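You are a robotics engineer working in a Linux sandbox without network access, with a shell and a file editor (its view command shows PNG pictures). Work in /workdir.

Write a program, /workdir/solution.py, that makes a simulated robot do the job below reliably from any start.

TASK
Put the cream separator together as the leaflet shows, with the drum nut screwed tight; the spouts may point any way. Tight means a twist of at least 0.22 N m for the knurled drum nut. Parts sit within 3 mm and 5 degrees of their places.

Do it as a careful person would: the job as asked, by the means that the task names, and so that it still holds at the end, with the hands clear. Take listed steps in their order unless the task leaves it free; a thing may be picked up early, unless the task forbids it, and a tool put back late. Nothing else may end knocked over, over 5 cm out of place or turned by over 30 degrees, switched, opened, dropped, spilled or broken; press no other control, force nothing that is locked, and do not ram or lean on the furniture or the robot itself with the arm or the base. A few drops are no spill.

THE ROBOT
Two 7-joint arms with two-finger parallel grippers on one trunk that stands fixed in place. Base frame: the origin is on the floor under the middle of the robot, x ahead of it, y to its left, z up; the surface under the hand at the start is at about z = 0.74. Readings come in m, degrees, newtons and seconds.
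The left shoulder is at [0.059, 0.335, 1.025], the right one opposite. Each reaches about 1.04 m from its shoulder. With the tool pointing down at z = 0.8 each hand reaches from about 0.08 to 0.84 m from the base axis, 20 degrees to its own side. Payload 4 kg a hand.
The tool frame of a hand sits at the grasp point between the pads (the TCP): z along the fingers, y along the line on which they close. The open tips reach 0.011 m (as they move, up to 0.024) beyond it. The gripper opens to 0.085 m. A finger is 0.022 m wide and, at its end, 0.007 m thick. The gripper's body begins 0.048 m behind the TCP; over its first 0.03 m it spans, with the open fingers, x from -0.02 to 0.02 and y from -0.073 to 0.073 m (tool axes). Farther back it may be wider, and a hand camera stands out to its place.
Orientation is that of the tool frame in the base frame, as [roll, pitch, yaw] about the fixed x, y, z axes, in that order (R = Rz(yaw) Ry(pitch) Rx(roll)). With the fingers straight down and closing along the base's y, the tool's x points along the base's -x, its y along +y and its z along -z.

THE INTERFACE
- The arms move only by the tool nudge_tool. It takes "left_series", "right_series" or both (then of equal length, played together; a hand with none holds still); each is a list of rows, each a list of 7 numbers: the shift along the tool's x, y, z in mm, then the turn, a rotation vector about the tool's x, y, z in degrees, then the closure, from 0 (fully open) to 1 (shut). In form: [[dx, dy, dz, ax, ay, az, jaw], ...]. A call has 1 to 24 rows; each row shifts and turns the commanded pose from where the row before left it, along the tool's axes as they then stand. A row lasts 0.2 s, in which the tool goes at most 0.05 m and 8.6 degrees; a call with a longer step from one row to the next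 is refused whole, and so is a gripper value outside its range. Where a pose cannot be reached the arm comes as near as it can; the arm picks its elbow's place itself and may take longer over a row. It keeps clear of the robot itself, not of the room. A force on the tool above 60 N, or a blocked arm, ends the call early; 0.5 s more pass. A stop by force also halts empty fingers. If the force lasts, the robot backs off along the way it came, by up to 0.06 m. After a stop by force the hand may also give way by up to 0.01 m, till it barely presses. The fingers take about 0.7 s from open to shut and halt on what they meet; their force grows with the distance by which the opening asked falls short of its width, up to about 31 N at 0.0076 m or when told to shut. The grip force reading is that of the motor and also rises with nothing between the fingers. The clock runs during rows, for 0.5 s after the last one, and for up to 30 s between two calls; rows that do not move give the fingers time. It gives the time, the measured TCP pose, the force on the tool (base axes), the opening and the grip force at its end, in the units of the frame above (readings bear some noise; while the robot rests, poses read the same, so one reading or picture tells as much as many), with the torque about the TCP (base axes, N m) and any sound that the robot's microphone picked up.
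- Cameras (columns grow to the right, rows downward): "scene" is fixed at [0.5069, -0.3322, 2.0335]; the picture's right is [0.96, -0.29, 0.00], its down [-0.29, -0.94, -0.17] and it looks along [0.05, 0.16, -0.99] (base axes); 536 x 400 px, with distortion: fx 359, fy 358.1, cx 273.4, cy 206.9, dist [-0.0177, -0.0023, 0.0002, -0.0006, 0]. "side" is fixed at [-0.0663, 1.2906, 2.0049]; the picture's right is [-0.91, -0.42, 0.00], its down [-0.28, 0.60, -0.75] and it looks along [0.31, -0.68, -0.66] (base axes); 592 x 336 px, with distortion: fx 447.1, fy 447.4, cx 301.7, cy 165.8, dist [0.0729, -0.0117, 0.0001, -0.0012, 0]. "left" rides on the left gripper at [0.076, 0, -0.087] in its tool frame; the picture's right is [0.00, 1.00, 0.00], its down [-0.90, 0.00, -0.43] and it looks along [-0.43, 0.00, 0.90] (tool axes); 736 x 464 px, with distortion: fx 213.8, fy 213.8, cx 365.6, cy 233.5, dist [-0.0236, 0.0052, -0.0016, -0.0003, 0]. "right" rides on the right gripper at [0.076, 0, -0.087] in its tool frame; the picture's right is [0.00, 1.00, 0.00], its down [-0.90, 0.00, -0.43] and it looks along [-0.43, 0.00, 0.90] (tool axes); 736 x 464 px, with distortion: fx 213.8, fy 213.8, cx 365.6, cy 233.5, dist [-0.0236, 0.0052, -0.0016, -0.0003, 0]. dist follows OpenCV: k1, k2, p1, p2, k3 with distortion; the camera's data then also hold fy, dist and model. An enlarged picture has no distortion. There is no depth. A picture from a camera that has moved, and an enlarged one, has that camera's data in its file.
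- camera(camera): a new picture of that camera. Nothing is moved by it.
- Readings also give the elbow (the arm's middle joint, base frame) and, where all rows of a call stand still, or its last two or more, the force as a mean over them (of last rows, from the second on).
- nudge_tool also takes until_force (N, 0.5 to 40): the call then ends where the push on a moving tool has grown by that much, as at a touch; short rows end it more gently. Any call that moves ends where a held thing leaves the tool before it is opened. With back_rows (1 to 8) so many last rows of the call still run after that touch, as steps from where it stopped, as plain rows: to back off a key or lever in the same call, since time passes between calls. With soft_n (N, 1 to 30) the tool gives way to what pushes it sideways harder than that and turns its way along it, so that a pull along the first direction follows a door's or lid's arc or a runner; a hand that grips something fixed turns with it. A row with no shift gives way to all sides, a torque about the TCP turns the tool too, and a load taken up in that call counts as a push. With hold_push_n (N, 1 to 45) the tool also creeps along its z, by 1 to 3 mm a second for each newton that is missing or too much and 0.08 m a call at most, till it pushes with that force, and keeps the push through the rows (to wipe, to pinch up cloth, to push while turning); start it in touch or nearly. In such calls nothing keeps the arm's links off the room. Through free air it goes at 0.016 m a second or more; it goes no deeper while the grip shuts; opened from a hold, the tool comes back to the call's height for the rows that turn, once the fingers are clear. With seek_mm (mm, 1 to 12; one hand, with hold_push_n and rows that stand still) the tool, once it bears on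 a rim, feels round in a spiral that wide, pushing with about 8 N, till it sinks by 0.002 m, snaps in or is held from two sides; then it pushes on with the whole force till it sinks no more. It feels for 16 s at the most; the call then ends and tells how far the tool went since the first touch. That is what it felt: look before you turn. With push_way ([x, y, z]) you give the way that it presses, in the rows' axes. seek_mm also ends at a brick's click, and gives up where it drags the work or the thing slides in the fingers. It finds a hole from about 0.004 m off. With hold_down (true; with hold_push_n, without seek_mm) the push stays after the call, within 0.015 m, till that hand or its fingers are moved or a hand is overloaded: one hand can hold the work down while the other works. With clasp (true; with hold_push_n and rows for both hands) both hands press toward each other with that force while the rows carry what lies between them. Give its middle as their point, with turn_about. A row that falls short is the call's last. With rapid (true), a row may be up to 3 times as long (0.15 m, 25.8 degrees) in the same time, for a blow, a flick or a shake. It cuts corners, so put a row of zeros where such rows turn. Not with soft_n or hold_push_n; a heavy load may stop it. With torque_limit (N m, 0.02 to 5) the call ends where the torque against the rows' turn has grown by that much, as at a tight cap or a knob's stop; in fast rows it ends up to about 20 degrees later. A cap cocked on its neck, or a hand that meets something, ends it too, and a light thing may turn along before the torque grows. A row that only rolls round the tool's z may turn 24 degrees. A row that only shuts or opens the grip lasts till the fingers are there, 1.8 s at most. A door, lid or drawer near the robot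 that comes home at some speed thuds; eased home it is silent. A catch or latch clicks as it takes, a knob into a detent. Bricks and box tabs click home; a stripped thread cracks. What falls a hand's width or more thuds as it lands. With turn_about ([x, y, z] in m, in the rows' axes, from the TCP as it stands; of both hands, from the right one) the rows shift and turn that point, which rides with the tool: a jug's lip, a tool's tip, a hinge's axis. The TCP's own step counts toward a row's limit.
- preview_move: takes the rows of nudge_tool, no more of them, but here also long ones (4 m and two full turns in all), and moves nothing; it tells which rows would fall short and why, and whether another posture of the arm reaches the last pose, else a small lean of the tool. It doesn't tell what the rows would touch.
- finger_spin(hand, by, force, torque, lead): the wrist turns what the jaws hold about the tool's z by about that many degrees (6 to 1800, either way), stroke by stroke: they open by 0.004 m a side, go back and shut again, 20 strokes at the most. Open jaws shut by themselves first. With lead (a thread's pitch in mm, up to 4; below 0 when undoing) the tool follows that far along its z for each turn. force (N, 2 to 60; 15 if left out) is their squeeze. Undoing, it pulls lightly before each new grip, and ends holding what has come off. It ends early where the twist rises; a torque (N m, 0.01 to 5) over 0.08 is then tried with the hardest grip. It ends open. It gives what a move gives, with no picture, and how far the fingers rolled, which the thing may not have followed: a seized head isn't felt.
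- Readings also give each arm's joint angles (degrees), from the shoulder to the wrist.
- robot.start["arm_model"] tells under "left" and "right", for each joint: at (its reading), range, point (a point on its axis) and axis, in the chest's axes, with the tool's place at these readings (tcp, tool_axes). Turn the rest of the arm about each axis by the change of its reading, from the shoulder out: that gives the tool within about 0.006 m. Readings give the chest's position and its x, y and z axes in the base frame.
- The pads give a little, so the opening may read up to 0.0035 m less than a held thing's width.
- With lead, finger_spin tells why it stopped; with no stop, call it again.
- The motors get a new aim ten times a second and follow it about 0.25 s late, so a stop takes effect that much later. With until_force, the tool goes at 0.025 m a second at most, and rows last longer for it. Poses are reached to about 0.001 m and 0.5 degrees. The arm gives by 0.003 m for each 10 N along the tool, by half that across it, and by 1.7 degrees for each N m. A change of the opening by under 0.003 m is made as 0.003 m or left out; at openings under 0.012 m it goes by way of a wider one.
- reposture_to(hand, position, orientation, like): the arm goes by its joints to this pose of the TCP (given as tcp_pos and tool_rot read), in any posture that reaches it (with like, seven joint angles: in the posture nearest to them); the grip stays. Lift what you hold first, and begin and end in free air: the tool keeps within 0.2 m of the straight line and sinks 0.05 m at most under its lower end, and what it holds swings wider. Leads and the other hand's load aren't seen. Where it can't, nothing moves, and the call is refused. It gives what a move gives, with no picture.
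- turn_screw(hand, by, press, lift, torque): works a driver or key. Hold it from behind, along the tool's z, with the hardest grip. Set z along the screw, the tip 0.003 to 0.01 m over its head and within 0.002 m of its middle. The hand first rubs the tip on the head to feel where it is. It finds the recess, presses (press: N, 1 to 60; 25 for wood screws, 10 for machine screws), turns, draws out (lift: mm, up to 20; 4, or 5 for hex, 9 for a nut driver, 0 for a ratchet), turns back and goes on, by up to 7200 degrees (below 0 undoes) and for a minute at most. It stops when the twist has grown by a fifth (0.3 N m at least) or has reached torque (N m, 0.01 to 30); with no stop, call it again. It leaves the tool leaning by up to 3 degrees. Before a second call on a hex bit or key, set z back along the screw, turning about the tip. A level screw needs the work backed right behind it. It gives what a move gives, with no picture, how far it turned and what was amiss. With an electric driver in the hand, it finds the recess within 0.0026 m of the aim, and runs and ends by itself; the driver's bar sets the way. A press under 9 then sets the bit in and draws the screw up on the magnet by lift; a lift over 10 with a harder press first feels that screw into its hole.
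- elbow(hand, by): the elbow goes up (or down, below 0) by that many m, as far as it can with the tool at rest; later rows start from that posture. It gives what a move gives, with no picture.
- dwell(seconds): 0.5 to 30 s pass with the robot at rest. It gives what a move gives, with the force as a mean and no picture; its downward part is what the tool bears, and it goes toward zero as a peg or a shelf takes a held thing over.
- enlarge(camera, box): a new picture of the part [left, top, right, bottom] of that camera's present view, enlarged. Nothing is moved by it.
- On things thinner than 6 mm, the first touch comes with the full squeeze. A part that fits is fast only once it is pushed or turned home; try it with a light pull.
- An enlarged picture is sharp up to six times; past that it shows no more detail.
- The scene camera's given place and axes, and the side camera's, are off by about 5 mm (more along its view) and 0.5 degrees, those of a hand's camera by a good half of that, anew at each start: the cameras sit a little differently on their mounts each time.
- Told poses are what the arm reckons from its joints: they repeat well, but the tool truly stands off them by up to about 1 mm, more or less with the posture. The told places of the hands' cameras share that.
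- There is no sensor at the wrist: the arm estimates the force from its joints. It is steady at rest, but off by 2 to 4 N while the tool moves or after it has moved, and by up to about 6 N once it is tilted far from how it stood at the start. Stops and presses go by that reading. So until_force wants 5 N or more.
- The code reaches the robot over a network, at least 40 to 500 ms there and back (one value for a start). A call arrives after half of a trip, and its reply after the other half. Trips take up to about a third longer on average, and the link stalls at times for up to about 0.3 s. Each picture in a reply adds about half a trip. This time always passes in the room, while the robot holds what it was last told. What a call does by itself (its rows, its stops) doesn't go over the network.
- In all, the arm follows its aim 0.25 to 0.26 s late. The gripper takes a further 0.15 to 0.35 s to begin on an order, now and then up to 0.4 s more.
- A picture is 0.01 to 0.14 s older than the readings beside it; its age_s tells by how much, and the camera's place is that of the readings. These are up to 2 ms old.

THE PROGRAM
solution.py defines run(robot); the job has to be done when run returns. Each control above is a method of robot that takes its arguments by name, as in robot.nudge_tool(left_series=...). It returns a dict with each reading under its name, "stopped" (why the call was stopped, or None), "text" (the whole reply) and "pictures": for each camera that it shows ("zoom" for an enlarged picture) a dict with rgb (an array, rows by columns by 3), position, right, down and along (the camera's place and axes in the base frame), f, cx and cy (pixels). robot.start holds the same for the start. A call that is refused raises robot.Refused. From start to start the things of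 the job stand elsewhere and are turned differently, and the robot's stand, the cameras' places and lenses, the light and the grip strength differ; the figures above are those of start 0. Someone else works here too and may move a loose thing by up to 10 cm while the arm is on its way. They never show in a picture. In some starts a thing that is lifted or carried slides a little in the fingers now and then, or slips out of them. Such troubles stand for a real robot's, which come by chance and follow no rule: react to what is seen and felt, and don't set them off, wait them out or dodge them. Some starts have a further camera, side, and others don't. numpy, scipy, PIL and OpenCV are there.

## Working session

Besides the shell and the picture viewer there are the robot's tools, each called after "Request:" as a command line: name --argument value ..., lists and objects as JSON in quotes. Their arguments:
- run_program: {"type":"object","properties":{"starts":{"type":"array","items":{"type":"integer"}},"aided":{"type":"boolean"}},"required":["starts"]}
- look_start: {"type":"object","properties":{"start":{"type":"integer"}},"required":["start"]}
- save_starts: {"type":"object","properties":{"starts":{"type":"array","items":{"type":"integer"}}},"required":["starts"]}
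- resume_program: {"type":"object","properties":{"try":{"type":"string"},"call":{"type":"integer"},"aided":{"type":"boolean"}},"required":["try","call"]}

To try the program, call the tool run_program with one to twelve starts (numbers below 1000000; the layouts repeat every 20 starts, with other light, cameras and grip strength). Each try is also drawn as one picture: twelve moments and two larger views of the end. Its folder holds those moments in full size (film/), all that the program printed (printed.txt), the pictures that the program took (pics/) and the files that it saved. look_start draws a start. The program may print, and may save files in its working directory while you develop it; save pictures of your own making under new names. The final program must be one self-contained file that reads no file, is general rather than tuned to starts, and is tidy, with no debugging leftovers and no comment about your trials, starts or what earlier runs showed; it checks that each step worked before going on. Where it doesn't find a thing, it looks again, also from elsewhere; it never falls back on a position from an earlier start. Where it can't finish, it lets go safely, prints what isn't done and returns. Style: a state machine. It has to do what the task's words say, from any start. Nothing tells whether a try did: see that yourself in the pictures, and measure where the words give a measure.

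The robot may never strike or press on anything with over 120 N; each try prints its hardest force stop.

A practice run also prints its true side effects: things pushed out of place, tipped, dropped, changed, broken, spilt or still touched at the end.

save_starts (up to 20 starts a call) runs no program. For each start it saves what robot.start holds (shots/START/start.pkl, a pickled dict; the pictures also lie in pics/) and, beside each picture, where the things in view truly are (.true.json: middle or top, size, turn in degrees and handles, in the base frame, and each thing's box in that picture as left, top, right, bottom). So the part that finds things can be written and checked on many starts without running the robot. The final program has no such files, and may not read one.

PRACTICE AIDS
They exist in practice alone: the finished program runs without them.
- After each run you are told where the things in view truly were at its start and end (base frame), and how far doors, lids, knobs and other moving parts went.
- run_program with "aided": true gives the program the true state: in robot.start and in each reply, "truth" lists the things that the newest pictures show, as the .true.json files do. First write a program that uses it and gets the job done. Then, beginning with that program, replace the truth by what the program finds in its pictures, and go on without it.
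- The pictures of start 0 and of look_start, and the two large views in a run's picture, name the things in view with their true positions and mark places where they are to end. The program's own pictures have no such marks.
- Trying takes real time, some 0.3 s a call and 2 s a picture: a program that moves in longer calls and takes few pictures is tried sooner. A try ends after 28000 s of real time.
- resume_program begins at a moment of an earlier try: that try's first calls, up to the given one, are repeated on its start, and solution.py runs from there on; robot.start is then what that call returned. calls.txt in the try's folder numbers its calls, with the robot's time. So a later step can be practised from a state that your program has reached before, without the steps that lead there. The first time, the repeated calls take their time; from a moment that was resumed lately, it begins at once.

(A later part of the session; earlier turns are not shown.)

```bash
        rise[near] = lack
    return cost, rise


class Grip:
    """How a shape is taken. All arguments are in mm.

    The pads close to `width` on the point at `height`, which is on the axis or else on the wall
    at radius `rim`. They reach up to `depth` past that point but stay above `floor`, and open
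    by `gap` to come and go. The part may be let go up to `drop` over its seat. From `entry`
    over its seat on, it has to be lined up exactly.
    """

    def __init__(self, width, height, floor, depth, gap, entry, rim=0, drop=0):
        self.width, self.height, self.floor, self.depth, self.entry, self.rim, self.drop = (
            np.array([width, height, floor, depth, entry, rim, drop]) * MM)
        self.opening = min((width + gap) * MM, FULL_OPENING)
        self.loose = min(self.opening, self.width + 10 * MM)

    def loads(self, shape):
        """The ways to hold the upright shape: its pose in the tool frame, and the tool's lean."""
        for lean in (0, 10, 20, 30, 40, 50, 58, -10, -20):
            axes, angle = attitude(0, lean), np.radians(abs(lean))
            depth = min(self.depth, (self.height - self.floor - 0.011 * np.sin(angle)) / np.cos(angle))
            if depth < 2.5 * MM:
                continue
            for side in (-1, 1) if self.rim else (0,):
                place = (self.height * UP + side * self.rim * axes[:, 1]
                         + (depth - tip_reach(self.width)) * axes[:, 2])
                yield Thing(shape, np.zeros(3)).seen_from(place, axes), lean


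GRIPS = {
    DRUM_BASE: Grip(16, height=62, floor=40, depth=16, gap=24, entry=9),
    DISTRIBUTOR: Grip(23, height=38, floor=20, depth=15, gap=20, entry=83),
    DISC: Grip(57, height=0.5, floor=-11, depth=6, gap=16, entry=42, drop=30),
    PARTING_CONE: Grip(57, height=0.5, floor=-11, depth=6, gap=16, entry=16, drop=20),
    HOOD: Grip(75, height=33, floor=18, depth=8, gap=10, entry=18),
    NUT: Grip(33.5, height=12, floor=2, depth=10, gap=18, entry=14),
    SKIM_SPOUT: Grip(4.5, height=29, floor=19, depth=8, gap=8.5, entry=7, rim=62.5),
    CREAM_SPOUT: Grip(4.5, height=28, floor=13, depth=12, gap=9.5, entry=7, rim=62),
    CHAMBER: Grip(4.5, height=61, floor=42, depth=14, gap=14, entry=7, rim=62),
    FLOAT: Grip(52, height=14, floor=4, depth=8, gap=16, entry=6, drop=4),
    BOWL: Grip(4.5, height=89, floor=66, depth=16, gap=20, entry=7, rim=98),
    TAP: Grip(42, height=112.4, floor=0, depth=0, gap=18, entry=18),
}
HEADINGS = np.arange(-180.0, 180.0, 5.0)


class Move:
    """A way to bring a part to a goal: the arm, the load, and the tool's axes at both ends."""

    def __init__(self, cost, arm, load, take, put):
        self.cost, self.arm, self.load, self.take, self.put = cost, arm, load, take, put


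def upright_moves(arm, part, goal, terrains, sweep):
    """The best move for each way of holding an upright part.

    At the goal the hand must be free to turn by `sweep` to both sides.
    """
    grip = GRIPS[part.shape]
    for load, lean in grip.loads(part.shape):
        axes = attitude(HEADINGS, lean)
        offsets = axes @ load.place
        take, _ = burden(arm, terrains[0], part.place - offsets, axes, (grip.opening,) * 2, 0.08)
        if np.isinf(take).all():
            continue
        put, _ = burden(arm, terrains[1], goal - offsets, axes, (grip.width + 4 * MM, grip.loose),
                        terrains[2] + 0.015 - goal[2], grip.drop)
        span = int(sweep / 5)
        put = np.max([np.roll(put, k) for k in range(-span, span + 1)], axis=0)
        total = take[:, None] + put + abs(wrap(HEADINGS[:, None] - HEADINGS)) / 400
        first, second = np.unravel_index(total.argmin(), total.shape)
        yield Move(total[first, second] + abs(lean) / 50 + 0.3 * (lean < 0), arm, load, axes[first], axes[second])


def route(arm, terrain, place, axes):
    """Waypoints from the tool to over a pose, along the lowest arch that clears everything."""
    poses = [(arm.place, arm.axes), *arm.line((arm.place, arm.axes), (place, axes), 0.04, 7.5)]
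    points = np.vstack([*hand_points(arm.opening), *hand_points(arm.width)])
    if arm.load:
        points = np.vstack([points, arm.load.to_base(arm.load.shape.probe)])
    places, turns = np.array([p for p, _ in poses]), np.array([a for _, a in poses])
    between = (places[1:] + places[:-1]) / 2
    need = places[:, 2] + terrain.lack(posed(points, places, turns), 16, 14)
    middle = between[:, 2] + np.maximum(terrain.lack(posed(points, between, turns[1:]), 16, 14),
                                        terrain.lack(posed(points, between, turns[:-1]), 16, 14))
    steps = np.max([need[:-1], need[1:], middle], axis=0)
    need = np.max([np.r_[steps, 0], np.r_[0, steps], places[:, 2]], axis=0)
    places[:, 2] = np.minimum(np.maximum.accumulate(need), np.maximum.accumulate(need[::-1])[::-1])
    return list(zip(places, turns))


E
cat > src/50_job.py <<'E'
# ---------------------------------------------------------------- the job

# Camera place, heading and lean of each view of the table.
SURVEY = {
    "left": [(0.5, 0.25, 1.21, 0, 0), (0.62, 0.2, 1.21, 0, 25), (0.5, 0.22, 1.08, -70, 5),
             (0.46, 0.28, 1.08, 60, 5)],
    "right": [(0.5, -0.52, 1.21, 0, 0), (0.62, -0.52, 1.21, 0, 25), (0.62, -0.15, 1.21, 0, 25),
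              (0.5, -0.15, 1.21, 0, 0), (0.52, -0.2, 1.12, 75, 5), (0.52, -0.3, 1.12, -60, 5)],
}
SWEEPS = {DRUM_BASE: 45, NUT: 45}


class State(Enum):
    SURVEY = auto()
    CHOOSE = auto()
    TAKE = auto()
    CARRY = auto()
    FIT = auto()
    CHECK = auto()
    SEARCH = auto()
    FINISH = auto()
    END = auto()


def camera_pose(x, y, z, heading, lean):
    axes = attitude(heading, lean)
    return np.array([x, y, z]) - axes @ CAMERA_PLACE, axes


def surroundings(things, margin=0.008):
    """Points round the visible edges of things, for a picture that takes them all in."""
    points = np.vstack([thing.to_base(thing.shape.probe) for thing in things])
    return np.vstack([points + offset for offset in margin * level(np.arange(0.0, 360.0, 90.0))])


class Job:
    """The state machine: each state is a method that returns the next state."""

    def __init__(self, robot):
        self.robot, self.readings = robot, dict(robot.start)
        self.arms = [Arm(robot, self.readings, side) for side in HANDS]
        self.stack, self.loose, self.fixed, self.pegs = [], [], [], {}
        self.walls = None
        self.part = self.move = None
        self.failures = 0

    def run(self, state=State.SURVEY):
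        while state is not State.END:
            try:
                state = getattr(self, state.name.lower())()
            except (Trouble, self.robot.Refused) as trouble:
                state = self.recover(trouble)

    # ---- what is known of the table

    def things(self, without=()):
        return [t for t in (*self.stack, *self.loose, *self.fixed) if t not in without]

    def terrain(self, without=()):
        return Terrain(self.things(without), self.walls)

    def near(self, thing, without=()):
        """The things that may hide a part of this one."""
        return [t for t in self.things([thing, *without]) if apart(t, thing) < 0.22 and len(t.shape.circles)]

    def seat(self):
        """Where the foot of the next part belongs: on the axis of the part that guides it."""
        shape, height = STEPS[len(self.stack)]
        guide = self.stack[-1]
        if shape in (DISC, PARTING_CONE):
            guide = self.stack[ORDER.index(DISTRIBUTOR)]
        elif shape in (HOOD, NUT):
            guide = self.stack[ORDER.index(DRUM_BASE)]
        elif shape is SKIM_SPOUT:
            guide = self.stack[0]
        elif shape is BOWL:
            guide = self.stack[ORDER.index(CHAMBER)]
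        return np.array([*guide.place[:2], TABLE + height * MM])

    def stack_top(self):
        return max(thing.place[2] + thing.shape.height for thing in self.stack)

    def shift_stack(self, shift):
        for thing in self.stack:
            thing.place[:2] += shift[:2]

    # ---- moving

    def rest_pose(self, arm):
        return np.array([0.33, 0.5 * arm.outward, 1.13]), attitude(30 * arm.outward, 0)

    def travel(self, arm, place, axes, step=0.045):
        """Takes the tool over a pose by a clear way; it ends as low as is clear of everything."""
        waypoints = route(arm, self.terrain(), place, axes)
        stopped = arm.move(*waypoints, step=step)
        if stopped:
            raise Trouble(f"the {arm.side} arm was stopped on its way: {stopped}")
        if abs(arm.swivel()) > 35:
            arm.call("elbow", hand=arm.side, by=0.2)
        distance, angle = arm.miss(*waypoints[-1])
        if distance > 0.004 or angle > 2:
            arm.move(waypoints[-1], step=step)
            distance, angle = arm.miss(*waypoints[-1])
        if distance > 0.006 or angle > 3:
            raise Trouble(f"the {arm.side} arm fell short")

    def park(self, arm):
        if arm.miss(*self.rest_pose(arm))[0] > 0.05:
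            self.travel(arm, *self.rest_pose(arm))

    def make_room_for(self, arm):
        for other in self.arms:
            if other is not arm:
                self.park(other)

    def feel_down(self, arm, place, axes, force=8.0, slow=0.012):
        """Lines the tool up over a pose and lowers it there; tells whether a touch ended that."""
        height = arm.place[2] - place[2]
        lined = (place + max(height - 0.002, 0) * UP, axes)
        close = (place + np.clip(height - 0.002, 0, slow) * UP, axes)
        poses = [*arm.line((arm.place, arm.axes), lined, 0.003, 1.0), *arm.line(lined, close, 0.02),
                 *arm.line(close, (place, axes), 0.002)]
        return arm.play(arm.rows(poses), until_force=force) is not None

    def rise(self, arm, height, step=0.02):
        stopped = arm.move((arm.place + height * UP, arm.axes), step=step)
        if stopped:
            raise Trouble(f"the {arm.side} hand was stopped as it rose: {stopped}")

    # ---- states

    def survey(self):
        """Looks the table over, finds all things, and learns how the hand cameras sit."""
        left, right = self.arms
        right.repose(*self.rest_pose(right))
        left.repose(*camera_pose(*SURVEY["left"][0]))
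        plans = []
        for arm in self.arms:
            for pose in SURVEY[arm.side]:
                arm.move(camera_pose(*pose))
                plans.append(Plan(arm.look()))
            arm.wood = wood_tint([plan for plan in plans if plan.view.arm is arm])
            if arm is left:
                arm.move(self.rest_pose(arm))
        shapes = [shape for shape in dict.fromkeys([*ORDER, STAND]) if shape is not TAP]
        groups = sort_out([seen for plan in plans for shape in shapes for seen in sight_round_things(
            plan, shape, [PEG_SHELF if shape in (DISC, PARTING_CONE) else 0.0])])
        for arm in self.arms:
            calibrate(arm, groups)
        groups += sort_out([seen for plan in plans for seen in sight_taps(plan.view)])
        for group in groups:
            self.enter(group)
        leaflet = next(filter(None, (sight_leaflet(plan.view) for plan in plans[1:])), None)
        if leaflet:
            self.fixed.append(leaflet)
        cloud = np.vstack([thing.to_base(thing.shape.probe) for thing in self.things()])
        self.walls = (cloud[:, 0].max() + 0.02, cloud[:, 1].min() - 0.05)
        return State.CHOOSE

    def enter(self, group):
        """Notes the thing of a group of sightings."""
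        seen, shape = group[0], group[0].thing.shape
        thing = seen.thing
        if shape is not TAP:
            start = Thing(shape, [*thing.place[:2], seen.height])
            thing = Sighting(seen.view, [start], [], spread(4, 4)).thing
        if shape in (SKIM_SPOUT, CREAM_SPOUT):
            thing = max((with_nozzle_found(s.view, s.thing) for s in group), key=lambda pair: pair[1])[0]
            thing.place = np.array([*thing.place[:2], seen.height])
        if shape in (DISC, PARTING_CONE) and thing.place[2] > TABLE + 0.02:
            self.fixed.append(Thing(PEG, [*thing.place[:2], TABLE]))
        {MOTOR: self.stack, STAND: self.fixed}.get(shape, self.loose).append(thing)

    def choose(self):
        """Picks the next part, and the hand and the grip for it."""
        if len(self.stack) == len(STEPS):
            return State.FINISH
        shape = ORDER[len(self.stack)]
        parts = [thing for thing in self.loose if thing.shape is shape]
        if not parts:
            return State.SEARCH
        for part in sorted(parts, key=lambda part: apart(part, self.stack[0])):
            self.part, self.move = part, self.best_move(part)
            if self.move:
                return State.TAKE
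        raise Trouble(f"no hand can bring the {shape.name} to its place")

    def best_move(self, part):
        around = self.things([part])
        nozzles = [Thing(NOZZLES[part.shape], part.place, part.axes)] if part.shape in NOZZLES else []
        terrains = Terrain(around + nozzles, self.walls), Terrain(around, self.walls), self.stack_top()
        moves = [move for arm in self.arms
                 for move in upright_moves(arm, part, self.seat(), terrains, SWEEPS.get(part.shape, 0))]
        for move in moves:
            move.cost += 0.4 * (move.arm.miss(*self.rest_pose(move.arm))[0] < 0.05)
        best = min(moves, key=lambda move: move.cost, default=None)
        return best if best and np.isfinite(best.cost) else None

    def see_part(self, arm, doubt):
        """Measures the part where it rests; tells whether it is still there."""
        view = arm.look(surroundings([self.part]))
        seen = Sighting(view, [self.part], self.near(self.part), doubt)
        if seen.support < 0.62 or seen.count < 30:
            return False
        self.part.place[:2], self.part.axes = seen.thing.place[:2], seen.thing.axes
        return True

    def take(self):
        """Goes to the part, measures it on the way down, and grips it."""
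        arm, part, grip = self.move.arm, self.part, GRIPS[self.part.shape]
        axes = self.move.take

        def grasp():
            return part.place - axes @ self.move.load.place

        self.make_room_for(arm)
        arm.opening = grip.opening
        self.travel(arm, grasp() + 0.03 * UP, axes)
        if not self.see_part(arm, spread(4, 4, 0.5)):
            self.loose.remove(part)
            return State.SEARCH
        if self.feel_down(arm, grasp(), axes, slow=0.0):
            raise Trouble(f"the fingers met something on their way to the {part.shape.name}")
        if not self.see_part(arm, spread(2, 2, 0.5)):
            raise Trouble(f"the {part.shape.name} is not between the fingers")
        if abs((grasp() - arm.place) @ axes[:, 1]) > 0.7 * MM or arm.miss(grasp(), axes)[0] > 2 * MM:
            arm.move((grasp(), axes))
        arm.grip(0.0)
        if abs(arm.width - grip.width) > 0.003:
            raise Trouble(f"the grip on the {part.shape.name} reads {arm.width:.4f} m")
        arm.load = part.seen_from(arm.place, arm.axes)
        self.loose.remove(part)
        return State.CARRY

    def seated_pose(self, arm, axes):
        """The tool's pose, turned about as `axes`, at which the load stands upright on its seat."""
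        axes = swing(axes @ arm.load.axes[:, 2], UP) @ axes
        return self.seat() - axes @ arm.load.place, axes

    def carry(self):
        """Lifts the part and brings it over the separator."""
        arm = self.move.arm
        self.rise(arm, 0.012, step=0.004)
        self.travel(arm, *self.seated_pose(arm, self.move.put), step=0.03)
        return State.FIT

    def measure(self, arm, doubt):
        """Measures the load in the fingers and the separator under it, in one picture."""
        held, grip = arm.held, GRIPS[arm.load.shape]
        if abs(arm.width - grip.width) > 0.003:
            raise Trouble(f"the {held.shape.name} has left the fingers")
        rim = max(self.stack, key=lambda thing: (thing.shape.radius > 0.06, thing.place[2]))
        top = ring(rim.shape.circles[0, 0] + 0.005, rim.shape.height, 24)[0]
        view = arm.look(np.vstack([surroundings([held], 0.005), rim.to_base(top)]))
        pads = arm.place + (tip_reach(arm.width) - 0.008) * arm.axes[:, 2]
        load = Sighting(view, [held], self.stack, doubt * spread(2, 1, 2, 2, 3, 2), pads, arm.axes)
        if load.support < 0.5:
            raise Trouble(f"the {held.shape.name} is not seen in the fingers")
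        arm.load = load.thing.seen_from(arm.place, arm.axes)
        stack = Sighting(view, self.stack, [load.thing], doubt * spread(2.5, 2.5, 0.5))
        if stack.support < 0.5 or stack.count < 25:
            raise Trouble("the separator is not where it was")
        self.shift_stack(stack.thing.place - self.stack[0].place)

    def fit(self):
        """Lines the part up, lowers it onto its seat by touch, and lets it go."""
        arm, grip = self.move.arm, GRIPS[self.part.shape]
        self.measure(arm, 1.5)
        place, axes = self.seated_pose(arm, arm.axes)
        entry = place + (grip.entry + 0.004) * UP
        entry[2] = min(entry[2], arm.place[2] - 0.003)
        if self.feel_down(arm, entry, axes, slow=0.0):
            raise Trouble(f"the {self.part.shape.name} met something over its seat")
        self.measure(arm, 0.7)
        place, axes = self.seated_pose(arm, arm.axes)
        if grip.drop:
            _, rise = burden(arm, self.terrain(), place[None], axes[None], (grip.width + 4 * MM, grip.loose), 0)
            self.feel_down(arm, place + rise[0] * UP, axes, slow=0.0)
        else:
            self.feel_down(arm, place - 0.005 * UP, axes, slow=0.016)
            if self.part.shape is DRUM_BASE:
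                self.find_square(arm, place[2])
            elif self.part.shape is NUT:
                self.screw(arm)
            if arm.place[2] - place[2] > 0.0025:
                raise Trouble(f"the {self.part.shape.name} sticks {arm.place[2] - place[2]:.4f} m over its seat")
        self.part = Thing(self.part.shape, self.seat(), arm.held.axes)
        arm.load = None
        arm.grip(grip.loose)
        return State.CHECK

    def turned(self, arm, angle):
        """The tool's pose after a turn about the separator's axis."""
        rotation, centre = turn(angle * UP), self.seat()
        return centre + rotation @ (arm.place - centre), rotation @ arm.axes

    def find_square(self, arm, seated):
        """Turns the drum base, by steps, till its socket drops over the square drive."""
        for angle in (15, 15, 15, -60, -15, -15, 7.5, 15, 15, 15, 15, 15):
            if arm.place[2] - seated < 0.0025:
                return
            place, axes = self.turned(arm, angle)
            arm.move((arm.place + 0.003 * UP, arm.axes), (place + 0.003 * UP, axes))
            place, axes = self.seated_pose(arm, axes)
            self.feel_down(arm, place - 0.005 * UP, axes, slow=0.02)

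    def screw(self, arm):
        raise Trouble("no screwing yet")

    def check(self):
        """Lifts the hand clear and looks whether the part sits as it should."""
        arm, part = self.move.arm, self.part
        self.rise(arm, 0.035)
        view = arm.look(surroundings([part], 0.04))
        below = Sighting(view, self.stack, [part], spread(1.5, 1.5, 0.5))
        if below.support > 0.5 and below.count > 25:
            self.shift_stack(below.thing.place - self.stack[0].place)
        part.place = self.seat()
        seen = Sighting(view, [part], self.stack, spread(1.5, 1.5, 3, 2, 2), part.place + part.shape.height * UP / 2)
        error = seen.thing.place - part.place
        note(f"check {part.shape.name}: {error / MM} tilt {seen.thing.tilt:.1f} support {seen.support:.2f}")
        if seen.support < 0.5:
            raise Trouble(f"the {part.shape.name} is not seen on its seat")
        part.place[:2] = seen.thing.to_base(part.shape.height * UP)[:2]
        part.axes = swing(part.axes[:, 2], UP) @ part.axes
        self.stack.append(part)
        self.failures = 0
        return State.CHOOSE

    def search(self):
        raise Trouble("no search yet")

    def finish(self):
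        for arm in self.arms:
            self.park(arm)
        return State.END

    def recover(self, trouble):
        note("TROUBLE", trouble)
        return State.END


def run(robot):
    Job(robot).run()
E
python3 - <<'E'
s=open('/workdir/src/10_geom.py').read()
s=s.replace("import cv2\nimport numpy as np\nfrom scipy.optimize import least_squares\n","from enum import Enum, auto\n\nimport cv2\nimport numpy as np\n")
open('/workdir/src/10_geom.py','w').write(s)
s=open('/workdir/src/15_shapes.py').read()
s=s.replace("PEG_SHELF, TAP","NOZZLES = {shape: Shape(\"nozzle\", boxes=shape.boxes / MM) for shape in (SKIM_SPOUT, CREAM_SPOUT)}\nPEG_SHELF, TAP")
open('/workdir/src/15_shapes.py','w').write(s)
E
cat > dev/hooks.py <<'E'


# ======== development hooks ========
import pickle, time, traceback, base64, copy
np.set_printoptions(precision=2, suppress=True, linewidth=200)
_F = open("out.txt", "w"); _J = {}; _LOG = []; _N = [0]
def note(*a):
    j = _J.get("job")
    print("%6.1f #%d" % (j.readings["t"] if j else 0, _J.get("calls", 0)), *a, file=_F); _F.flush()
_print = print
class _Spy:
    def __init__(s, r): s.r = r; s.start = r.start; s.Refused = r.Refused
    def __getattr__(s, n):
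        f = getattr(s.r, n)
        def g(**k):
            try: out = f(**k)
            except s.r.Refused as e:
                note("   REFUSED", n, e); raise
            _J["calls"] = _J.get("calls", 0) + 1
            if n not in ("enlarge", "camera"):
                h = k.get("hand") or ("left" if "left_series" in k else "right")
                rows = k.get(h + "_series", [])
                snd = [l for l in out["text"].split("\n") if "sound" in l.lower() or "heard" in l.lower()]
                print("%6.1f #%d     . %s %s n=%d %s p=%s f=%s tq=%s w=%.1f j=%s %s %s" % (out["t"], _J["calls"], n, h[0], len(rows), {a: b for a, b in k.items() if "series" not in a and a not in ("hand", "position", "orientation")} or "",
                      np.array(out[h + "_tcp_pos"]) * 1000, np.array(out[h + "_wrist_force"]), np.array(out[h + "_torque"]), out[h + "_grip_width"] * 1000,
                      np.round(out[h + "_joint angles"]).astype(int), out["stopped"] or "", snd or ""), file=_F)
                if n in ("finger_spin",): print(out["text"][:600], file=_F)
            return out
        return g
def _pack(t): return (t.shape.name, t.place.copy(), t.axes.copy())
_SH = {s.name: s for s in [*ORDER, STAND, PEG, LEAFLET]}
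def _unpack(p): return Thing(_SH[p[0]], p[1], p[2])
_look = Arm.look
def _look2(self, points=None):
    v = _look(self, points); _N[0] += 1; v.number = _J["calls"]; _J["view"] = v; v.drawn = None
    _LOG.append(dict(call=v.number, side=self.side, told=(v.told_place, v.told_axes, v.focal, v.centre), mount=self.mount.copy(), tool=(self.place, self.axes, self.width), seen=[]))
    v.log = _LOG[-1]
    return v
Arm.look = _look2
_init = Sighting.__init__
def _init2(self, view, things, others, doubt, pivot=None, frame=np.eye(3)):
    _init(self, view, things, others, doubt, pivot, frame)
    if _J.get("state") in ("SURVEY", "SEARCH") or _J.get("quiet"): return
    view.log["seen"].append(dict(state=_J.get("state"), before=[_pack(t) for t in things], after=[_pack(t) for t in self.things], others=[_pack(t) for t in others], support=self.support, doubt=doubt, pivot=pivot, frame=frame))
    note("   see", things[-1].shape.name, len(things), "sup %.2f n %d" % (self.support, self.count), self.total * [1e3, 1e3, 1e3, 1, 1, 1])
Sighting.__init__ = _init2
def _snap(j):
    return dict(stack=[_pack(t) for t in j.stack], loose=[_pack(t) for t in j.loose], fixed=[_pack(t) for t in j.fixed], walls=j.walls, calls=_J.get("calls", 0),
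                arms=[(a.mount, a.wood, a.opening, a.load and _pack(a.load)) for a in j.arms], part=j.part and _pack(j.part), part_index=j.loose.index(j.part) if j.part in j.loose else None,
                move=j.move and (j.arms.index(j.move.arm), _pack(j.move.load), j.move.take, j.move.put),
                start={k: j.robot.start[k] for k in ("arm_model", "chest position")}, lens=[{k: a.lens[k] for k in ("f", "cx", "cy")} for a in j.arms])
_SNAPS = []
def _wrap(name):
    f = getattr(Job, name.lower())
    def g(self):
        _J["state"] = name; _SNAPS.append((name, _snap(self)))
        extra = ""
        if name == "TAKE":
            m = self.move
            extra = "%s at %s %s cost %.2f lean %.0f take %.0f put %.0f" % (self.part.shape.name, self.part.place * 1000, m.arm.side, m.cost, np.degrees(np.arcsin(m.take[2, 0])), wrap(tool_heading(m.take)), wrap(tool_heading(m.put)))
        note("==", name, len(self.stack), extra)
        if STOP and STOP(self, name): return State.END
        t = time.process_time(); out = f(self)
        if name in ("SURVEY", "SEARCH"):
            note("mounts", [a.mount * [1e3, 1e3, 1e3, 1, 1, 1] for a in self.arms], "walls", self.walls, "cpu %.1f" % (time.process_time() - t))
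            note("; ".join("%s %s" % (t.shape.name, np.round(t.place * 1000).astype(int)) for t in self.things() if t.shape is not PEG))
        return out
    setattr(Job, name.lower(), g)
STOP = None; RESUME = None
#EXTRA
for _s in State:
    if _s is not State.END: _wrap(_s.name)
def run(robot):
    state = State.SURVEY
    if RESUME:
        name, d = pickle.loads(base64.b64decode(RESUME)); state = State[name]; _J["calls"] = d["calls"]
        start = dict(robot.start); start.update(d["start"])
        if "left_tcp_pos" not in start: start.update(robot.dwell(seconds=0.5)); _J["calls"] += 1
        start["pictures"] = {h: dict(l, rgb=np.zeros((464, 736, 3), np.uint8)) for h, l in zip(HANDS, d["lens"])}
        spy = _Spy(robot); spy.start = start; j = Job(spy)
        j.stack, j.loose, j.fixed = ([_unpack(p) for p in d[k]] for k in ("stack", "loose", "fixed")); j.walls = d["walls"]
        for a, (m, w, o, l) in zip(j.arms, d["arms"]): a.mount, a.wood, a.opening, a.load = m, w, o, l and _unpack(l)
        j.part = j.loose[d["part_index"]] if d["part_index"] is not None else d["part"] and _unpack(d["part"])
        if d["move"]: j.move = Move(0, j.arms[d["move"][0]], _unpack(d["move"][1]), *d["move"][2:])
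    else:
        j = Job(_Spy(robot))
    _J["job"] = j
    try: j.run(state)
    except Exception: note(traceback.format_exc()); _print("CRASH")
    pickle.dump(dict(views=_LOG, snaps=_SNAPS), open("log.pkl", "wb"))
    _print("stack", len(j.stack))
E
cat > dev/build.py <<'E'
"""build.py [final] [resume=RUNDIR:CALL] [stop=EXPR] [extra=FILE]"""
import sys,glob,pickle,base64
src=''.join(open(f).read() for f in sorted(glob.glob('/workdir/src/[0-8]*.py')))
opt=dict(a.split('=',1) if '=' in a else (a,1) for a in sys.argv[1:])
if 'final' not in opt:
    h=open('/workdir/dev/hooks.py').read(); ex=''
    if 'stop' in opt: ex+='STOP = lambda j, name: %s\n'%opt['stop']
    if 'resume' in opt:
        d,c=opt['resume'].split(':'); S=pickle.load(open(d+'/log.pkl','rb'))['snaps']
        sn=[s for s in S if s[1]['calls']==int(c)][0]; print('resume in',sn[0],len(sn[1]['stack']))
        ex+='RESUME = %r\n'%base64.b64encode(pickle.dumps(sn))
    if 'extra' in opt: ex+=open(opt['extra']).read()
    src+=h.replace('#EXTRA',ex)
compile(src,'solution.py','exec'); open('/workdir/solution.py','w').write(src); print(len(src.split('\n')),'lines')
E
python3 dev/build.py 'stop=len(j.stack)>=5' && cat > dev/t8.py <<'E'
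exec(open('/workdir/dev/env.py').read())
import json
class R:
    Refused=KeyError
st=pickle.load(open('shots/10/start.pkl','rb')); R.start=st
j=Job(R())
T={t['name']:t for f in glob.glob('shots/10/pics/*.true.json') for t in json.load(open(f))['things']}
j.stack=[Thing(MOTOR,[.629,-.207,.74])]; j.loose=[Thing(DRUM_BASE,[.445,-.035,.74]),Thing(DISTRIBUTOR,[.451,-.217,.74]),Thing(DISC,[.647,.191,.763])]; j.walls=(1.05,-.75)
for k in range(3):
    t=time.time(); print(j.choose(),j.move.arm.side,j.move.cost,tool_heading(j.move.take),tool_heading(j.move.put),np.degrees(np.arcsin(j.move.take[2,0])),time.time()-t)
    a=j.move.arm; t=time.time(); w=route(a,j.terrain(),j.part.place-j.move.take@j.move.load.place,j.move.take); print(len(w),w[-1][0],time.time()-t)
    j.loose.remove(j.part); j.stack.append(Thing(j.part.shape,j.seat()))
print([len(p) for p in hand_points(.05)])
E
python3 dev/t8.py
```

```text
1409 lines
State.TAKE right 0.16369077526587184 15.0 15.0 0.0 0.2154850959777832
23 [ 0.445 -0.035  0.81 ] 0.02044987678527832
State.TAKE right 1.2521884819665468 15.0 15.0 0.0 0.19876408576965332
23 [ 0.451  -0.217   0.7867] 0.01966404914855957
State.TAKE right 1.9467171654061772 39.99999999999999 39.99999999999999 20.0 0.16615700721740723
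20 [0.6435 0.1881 0.7971] 0.01833033561706543
[216, 846]
```

```bash
cd /workdir && wc -l src/*.py dev/*.py && cat src/10_geom.py src/15_shapes.py
```

```text
    75 src/10_geom.py
   167 src/15_shapes.py
   193 src/20_arm.py
   179 src/30_vision.py
   215 src/35_find.py
   143 src/40_plan.py
   344 src/50_job.py
    13 dev/alltruth.py
    14 dev/build.py
     4 dev/cal1.py
    26 dev/cal2.py
    25 dev/cam.py
    15 dev/env.py
    91 dev/hooks.py
    72 dev/lib0.py
    41 dev/meas.py
    15 dev/mont.py
    42 dev/rz.py
    28 dev/rz2.py
    45 dev/rz3.py
    21 dev/side.py
    22 dev/t1.py
     8 dev/t2.py
    26 dev/t3.py
    36 dev/t4.py
    29 dev/t5.py
    15 dev/t6.py
    14 dev/t7.py
    13 dev/t8.py
  1931 total
"""Puts the cream separator together as its leaflet shows.

The hand cameras find every part by fitting its known circular edges. Each part is taken
with the hand, heading and lean that reach both it and the separator, is measured again in
the fingers, is lowered by touch, and is checked on its seat before the next one follows.
Lengths are in metres unless a table says millimetres; angles are in degrees.
"""
from enum import Enum, auto

import cv2
import numpy as np
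from scipy.spatial.transform import Rotation

MM = 0.001
TABLE = 0.74
UP = np.array([0.0, 0.0, 1.0])
HANDS = ("left", "right")


class Trouble(Exception):
    """A step did not work; the message says how."""


# ---------------------------------------------------------------- rotations

def turn(vector):
    """Rotation matrix of a rotation vector given in degrees."""
    return Rotation.from_rotvec(np.radians(vector)).as_matrix()


def turn_vector(matrix):
    return np.degrees(Rotation.from_matrix(matrix).as_rotvec())


def unit(v):
    return v / np.maximum(np.linalg.norm(v, axis=-1, keepdims=True), 1e-12)


def level(heading):
    """Horizontal unit vector(s) that point to a heading."""
    a = np.radians(heading)
    return np.stack([np.cos(a), np.sin(a), np.zeros_like(a)], axis=-1)


def heading_of(v):
    return np.degrees(np.arctan2(v[..., 1], v[..., 0]))


def wrap(angle):
    return (angle + 180.0) % 360.0 - 180.0


def attitude(heading, lean):
    """Tool axes with the camera side to `heading` and the fingers leaning that way."""
    heading, lean = np.broadcast_arrays(np.asarray(heading, float), np.radians(lean))
    out, lean = level(heading), lean[..., None]
    x = out * np.cos(lean) + UP * np.sin(lean)
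    z = out * np.sin(lean) - UP * np.cos(lean)
    return np.stack([x, np.cross(z, x), z], axis=-1)


def tool_heading(axes):
    return heading_of(axes[..., 1]) + 90.0


def swing(start, end):
    """The shortest rotation that takes one unit vector to another."""
    axis = np.cross(start, end)
    return turn(unit(axis) * np.degrees(np.arctan2(np.linalg.norm(axis), start @ end)))


def signed_angle(a, b, axis):
    return np.degrees(np.arctan2((np.cross(a, b) * axis).sum(-1), (a * b).sum(-1)))


# ---------------------------------------------------------------- the parts' shapes

def box_points(low, high, spacing):
    """Points on the faces of a box."""
    counts = np.ceil(np.subtract(high, low) / spacing).astype(int) + 1
    index = np.indices(counts).reshape(3, -1).T
    index = index[((index == 0) | (index == counts - 1)).any(axis=1)]
    return low + index / np.maximum(counts - 1, 1) * np.subtract(high, low)


def box_silhouette(box, camera):
    """The edges of a box between a face that a camera sees and one that it doesn't."""
    facing = np.array([camera < box[0], camera > box[1]])
    for along in range(3):
        a, b = (along + 1) % 3, (along + 2) % 3
        for side_a, side_b in np.ndindex(2, 2):
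            if facing[side_a, a] != facing[side_b, b]:
                line = box * 0.85 + box[::-1] * 0.15
                line[:, a], line[:, b] = box[side_a, a], box[side_b, b]
                yield line


def ring(radius, height, count):
    around = level((np.arange(count) + 0.5) * 360.0 / count)
    return radius * around + height * UP, np.cross(UP, around)


class Shape:
    """A body that is round about its z axis, but for some boxes. All arguments are in mm.

    outline: (radius, height) corners of its section; circles: its sharp round edges;
    flanks: smooth sides whose silhouettes show; boxes: (low, high) corners, whose silhouettes
    count if the body has no paint; paint: (radius, height, colour) of a face seen from above.
    """
    CELL = 0.5 * MM

    def __init__(self, name, outline=(), circles=(), flanks=(), boxes=(), paint=None):
        self.name, self.paint = name, paint
        self.outline = np.reshape(outline, (-1, 2)) * MM
        self.circles = np.reshape(circles, (-1, 2)) * MM
        self.flanks = np.reshape(flanks, (-1, 2, 2)) * MM
        self.boxes = np.reshape(boxes, (-1, 2, 3)) * MM
        self.radius, self.height = self.outline.max(axis=0, initial=0.0)
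        self.section = np.zeros((int(self.height / self.CELL) + 3,
                                 int(self.radius / self.CELL) + 3), np.uint8)
        if len(outline):
            cv2.fillPoly(self.section, [np.int32(np.round(self.outline / self.CELL)) + [0, 1]], 1)
            self.section = cv2.erode(self.section, np.ones((3, 3), np.uint8))
        self.cloud = self.surface(1.8 * MM)
        self.probe = self.surface(7 * MM)
        self.size = np.linalg.norm(self.probe, axis=1).max()

    def surface(self, spacing):
        points = [box_points(low, high, spacing) for low, high in self.boxes]
        for a, b in zip(self.outline, np.roll(self.outline, -1, axis=0)):
            for r, z in np.linspace(a, b, int(np.linalg.norm(b - a) / spacing) + 1, endpoint=False):
                points.append(ring(r, z, int(2 * np.pi * r / spacing) + 1)[0])
        return np.vstack(points)

    def holds(self, points):
        """Which points lie inside the body."""
        rows, columns = self.section.shape
        row = np.clip(points[..., 2] / self.CELL + 1.5, 0, rows - 1).astype(int)
        radius = np.hypot(points[..., 0], points[..., 1])
        inside = self.section[row, np.minimum(radius / self.CELL + 0.5, columns - 1).astype(int)] > 0
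        for low, high in self.boxes:
            inside |= ((points > low + self.CELL) & (points < high - self.CELL)).all(axis=-1)
        return inside

    def edges(self, camera):
        """Points on the edges that a camera may see, and the edges' directions there."""
        pieces = [ring(r, z, int(np.clip(1.5 * r / MM + 12, 20, 80))) for r, z in self.circles]
        lines = [] if self.paint else [l for box in self.boxes for l in box_silhouette(box, camera)]
        for (r0, z0), (r1, z1) in self.flanks:
            cosine = (r0 + (r1 - r0) * (camera[2] - z0) / (z1 - z0)) / (np.hypot(*camera[:2]) + MM)
            if abs(cosine) < 0.9:
                apart = np.degrees(np.arccos(cosine)) * np.array([-1, 1])
                for out in level(heading_of(camera) + apart):
                    lines.append((r0 * out + z0 * UP, r1 * out + z1 * UP))
        for a, b in lines:
            count = int(np.linalg.norm(b - a) / (3 * MM)) + 2
            pieces.append((np.linspace(a, b, count), np.tile(unit(b - a), (count, 1))))
        return np.vstack([p for p, _ in pieces]), np.vstack([d for _, d in pieces])


def spout(name, inside, circles, nozzle, paint):
    outline = [(58.5, 0), (58.5, 6), (64, 6), (64, 32), (61, 32), (60, 31), *inside]
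    return Shape(name, outline, [(64, 32), (60, 31), *circles],
                 boxes=[((63, -13, 4), (64 + nozzle, 13, 24))], paint=paint)


MOTOR = Shape("motor base",
              [(0, 0), (86, 0), (86, 14), (66, 80), (66, 112), (62, 112), (60, 110), (60, 86),
               (20, 86), (20, 90), (6, 90), (6, 98), (0, 98)],
              [(66, 112), (60, 110), (20, 90)], paint=(40, 86, "red"))
DRUM_BASE = Shape("drum base", [(0, 0), (40, 0), (40, 12), (8, 12), (8, 90), (6, 93), (0, 93)],
                  [(40, 12), (6, 93)], [((8, 20), (8, 76))], paint=(26, 12, "grey"))
DISTRIBUTOR = Shape("distributor",
                    [(8.5, 0), (28, 0), (28, 1), (16, 16), (12, 16), (12, 55), (10.3, 57), (8.5, 57)],
                    [(28, 1), (16, 16), (8.5, 57)], [((12, 20), (12, 52))], paint=(22, 8, "brass"))
DISC = Shape("cone disc", [(12.6, 0), (29, 0), (29, 0.8), (16.7, 16), (12.6, 16)],
             [(29, 0.8), (16.7, 16), (12.6, 16)], paint=(14.7, 16, "grey"))
PARTING_CONE = Shape("parting cone",
                     [(12.6, 0), (29, 0), (29, 0.8), (17.2, 15.5), (17.2, 27), (12.6, 27)],
                     [(29, 0.8), (17, 26.7), (12.6, 27)], paint=(15, 27, "blue"))
HOOD = Shape("drum hood",
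             [(8.6, 0), (37.5, 0), (37.5, 38), (20.5, 58), (21.6, 59), (21.6, 68), (8.6, 68)],
             [(21.6, 67.5), (8.6, 68)], [((37.5, 4), (37.5, 34))], paint=(15, 68, "grey"))
NUT = Shape("drum nut", [(8.4, 0), (17, 0), (17, 16), (8.4, 16)],
            [(16.7, 16), (8.4, 16)], paint=(12.5, 16, "brass"))
SKIM_SPOUT = spout("skim spout", [(60, 9), (44, 9), (44, 28.4), (40.8, 28.4), (40.8, 0)],
                   [(44, 28.4), (40.8, 28.4)], 61, (62.3, 32, "grey"))
CREAM_SPOUT = spout("cream spout", [(60, 10), (48.5, 10), (31, 28.6), (27.7, 28.4), (45, 0)],
                    [(27.7, 28.4)], 46, (40, 20, "yellow"))
CHAMBER = Shape("float chamber",
                [(4.8, 0), (58.5, 0), (58.5, 6), (64, 6), (64, 68), (61, 68), (60, 67), (60, 35.4),
                 (30.7, 35.4), (30.7, 40), (27, 39), (27, 35.4), (4.8, 35.4)],
                [(64, 68), (60, 67), (30.7, 40), (4.8, 35.4)], paint=(16, 35.4, "grey"))
FLOAT = Shape("float", [(0, 0), (26, 0), (26, 18), (24, 20), (0, 20)],
              [(26, 18), (26, 0)], paint=(14, 20, "orange"))
BOWL = Shape("bowl",
             [(7.5, 0), (58.5, 0), (58.5, 6), (64, 6), (64, 15), (100, 62), (100, 102), (96, 102),
              (96, 62), (58, 12), (12, 12), (12, 25), (7.5, 25)],
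             [(100, 102), (96, 102), (7.5, 25)], paint=(98, 102, "grey"))
TAP = Shape("tap",
            [(0, 0), (5, 0), (7.2, 5), (7.2, 17.3), (12, 17.3), (12, 21.4), (4.2, 21.4), (4.2, 104), (0, 104)],
            [(11.9, 17.3), (11.9, 21.4), (5, 0)], [((4.2, 28), (4.2, 100)), ((7.2, 6), (7.2, 16))],
            [((-5.8, -20.9, 103.5), (5.8, 20.9, 121.3))])
STAND = Shape("stand", [(0, 0), (30, 0), (30, 6), (15.5, 6), (15.5, 26), (8.5, 26), (8.5, 6), (0, 6)],
              [(30, 6), (15.5, 26), (8.5, 26)], paint=(23, 6, "wood"))
PEG = Shape("rack", [(0, 0), (62, 0), (62, 10), (11.4, 10), (11.4, 41), (0, 41)])
LEAFLET = Shape("leaflet", boxes=[((-4, -214, 0), (2, 214, 330))])
NOZZLES = {shape: Shape("nozzle", boxes=shape.boxes / MM) for shape in (SKIM_SPOUT, CREAM_SPOUT)}
PEG_SHELF, TAP_MIDDLE = 23 * MM, 60.5 * MM

# The leaflet's steps: each part, and the height in mm over the table at which its foot ends.
STEPS = [(MOTOR, 0), (DRUM_BASE, 90), (DISTRIBUTOR, 102), *[(DISC, 106 + 3.5 * k) for k in range(8)],
         (PARTING_CONE, 134), (HOOD, 102), (NUT, 170), (SKIM_SPOUT, 106), (CREAM_SPOUT, 132),
         (CHAMBER, 158), (FLOAT, 193.4), (BOWL, 220), (TAP, 227.7)]
ORDER = [shape for shape, _ in STEPS]


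class Thing:
    """A shape at a place; `axes` turns the shape's own axes into the base frame."""

    def __init__(self, shape, place, axes=None):
        self.shape, self.place = shape, np.array(place, float)
        self.axes = np.eye(3) if axes is None else axes

    def to_base(self, points):
        return self.place + points @ self.axes.T

    def to_own(self, points):
        return (points - self.place) @ self.axes

    def carried(self, place, axes):
        """The thing in the base frame, if it is given in a frame that stands at this pose."""
        return Thing(self.shape, place + axes @ self.place, axes @ self.axes)

    def seen_from(self, place, axes):
        return Thing(self.shape, (self.place - place) @ axes, axes.T @ self.axes)

    @property
    def tilt(self):
        return float(np.degrees(np.arccos(np.clip(self.axes[2, 2], -1, 1))))
```

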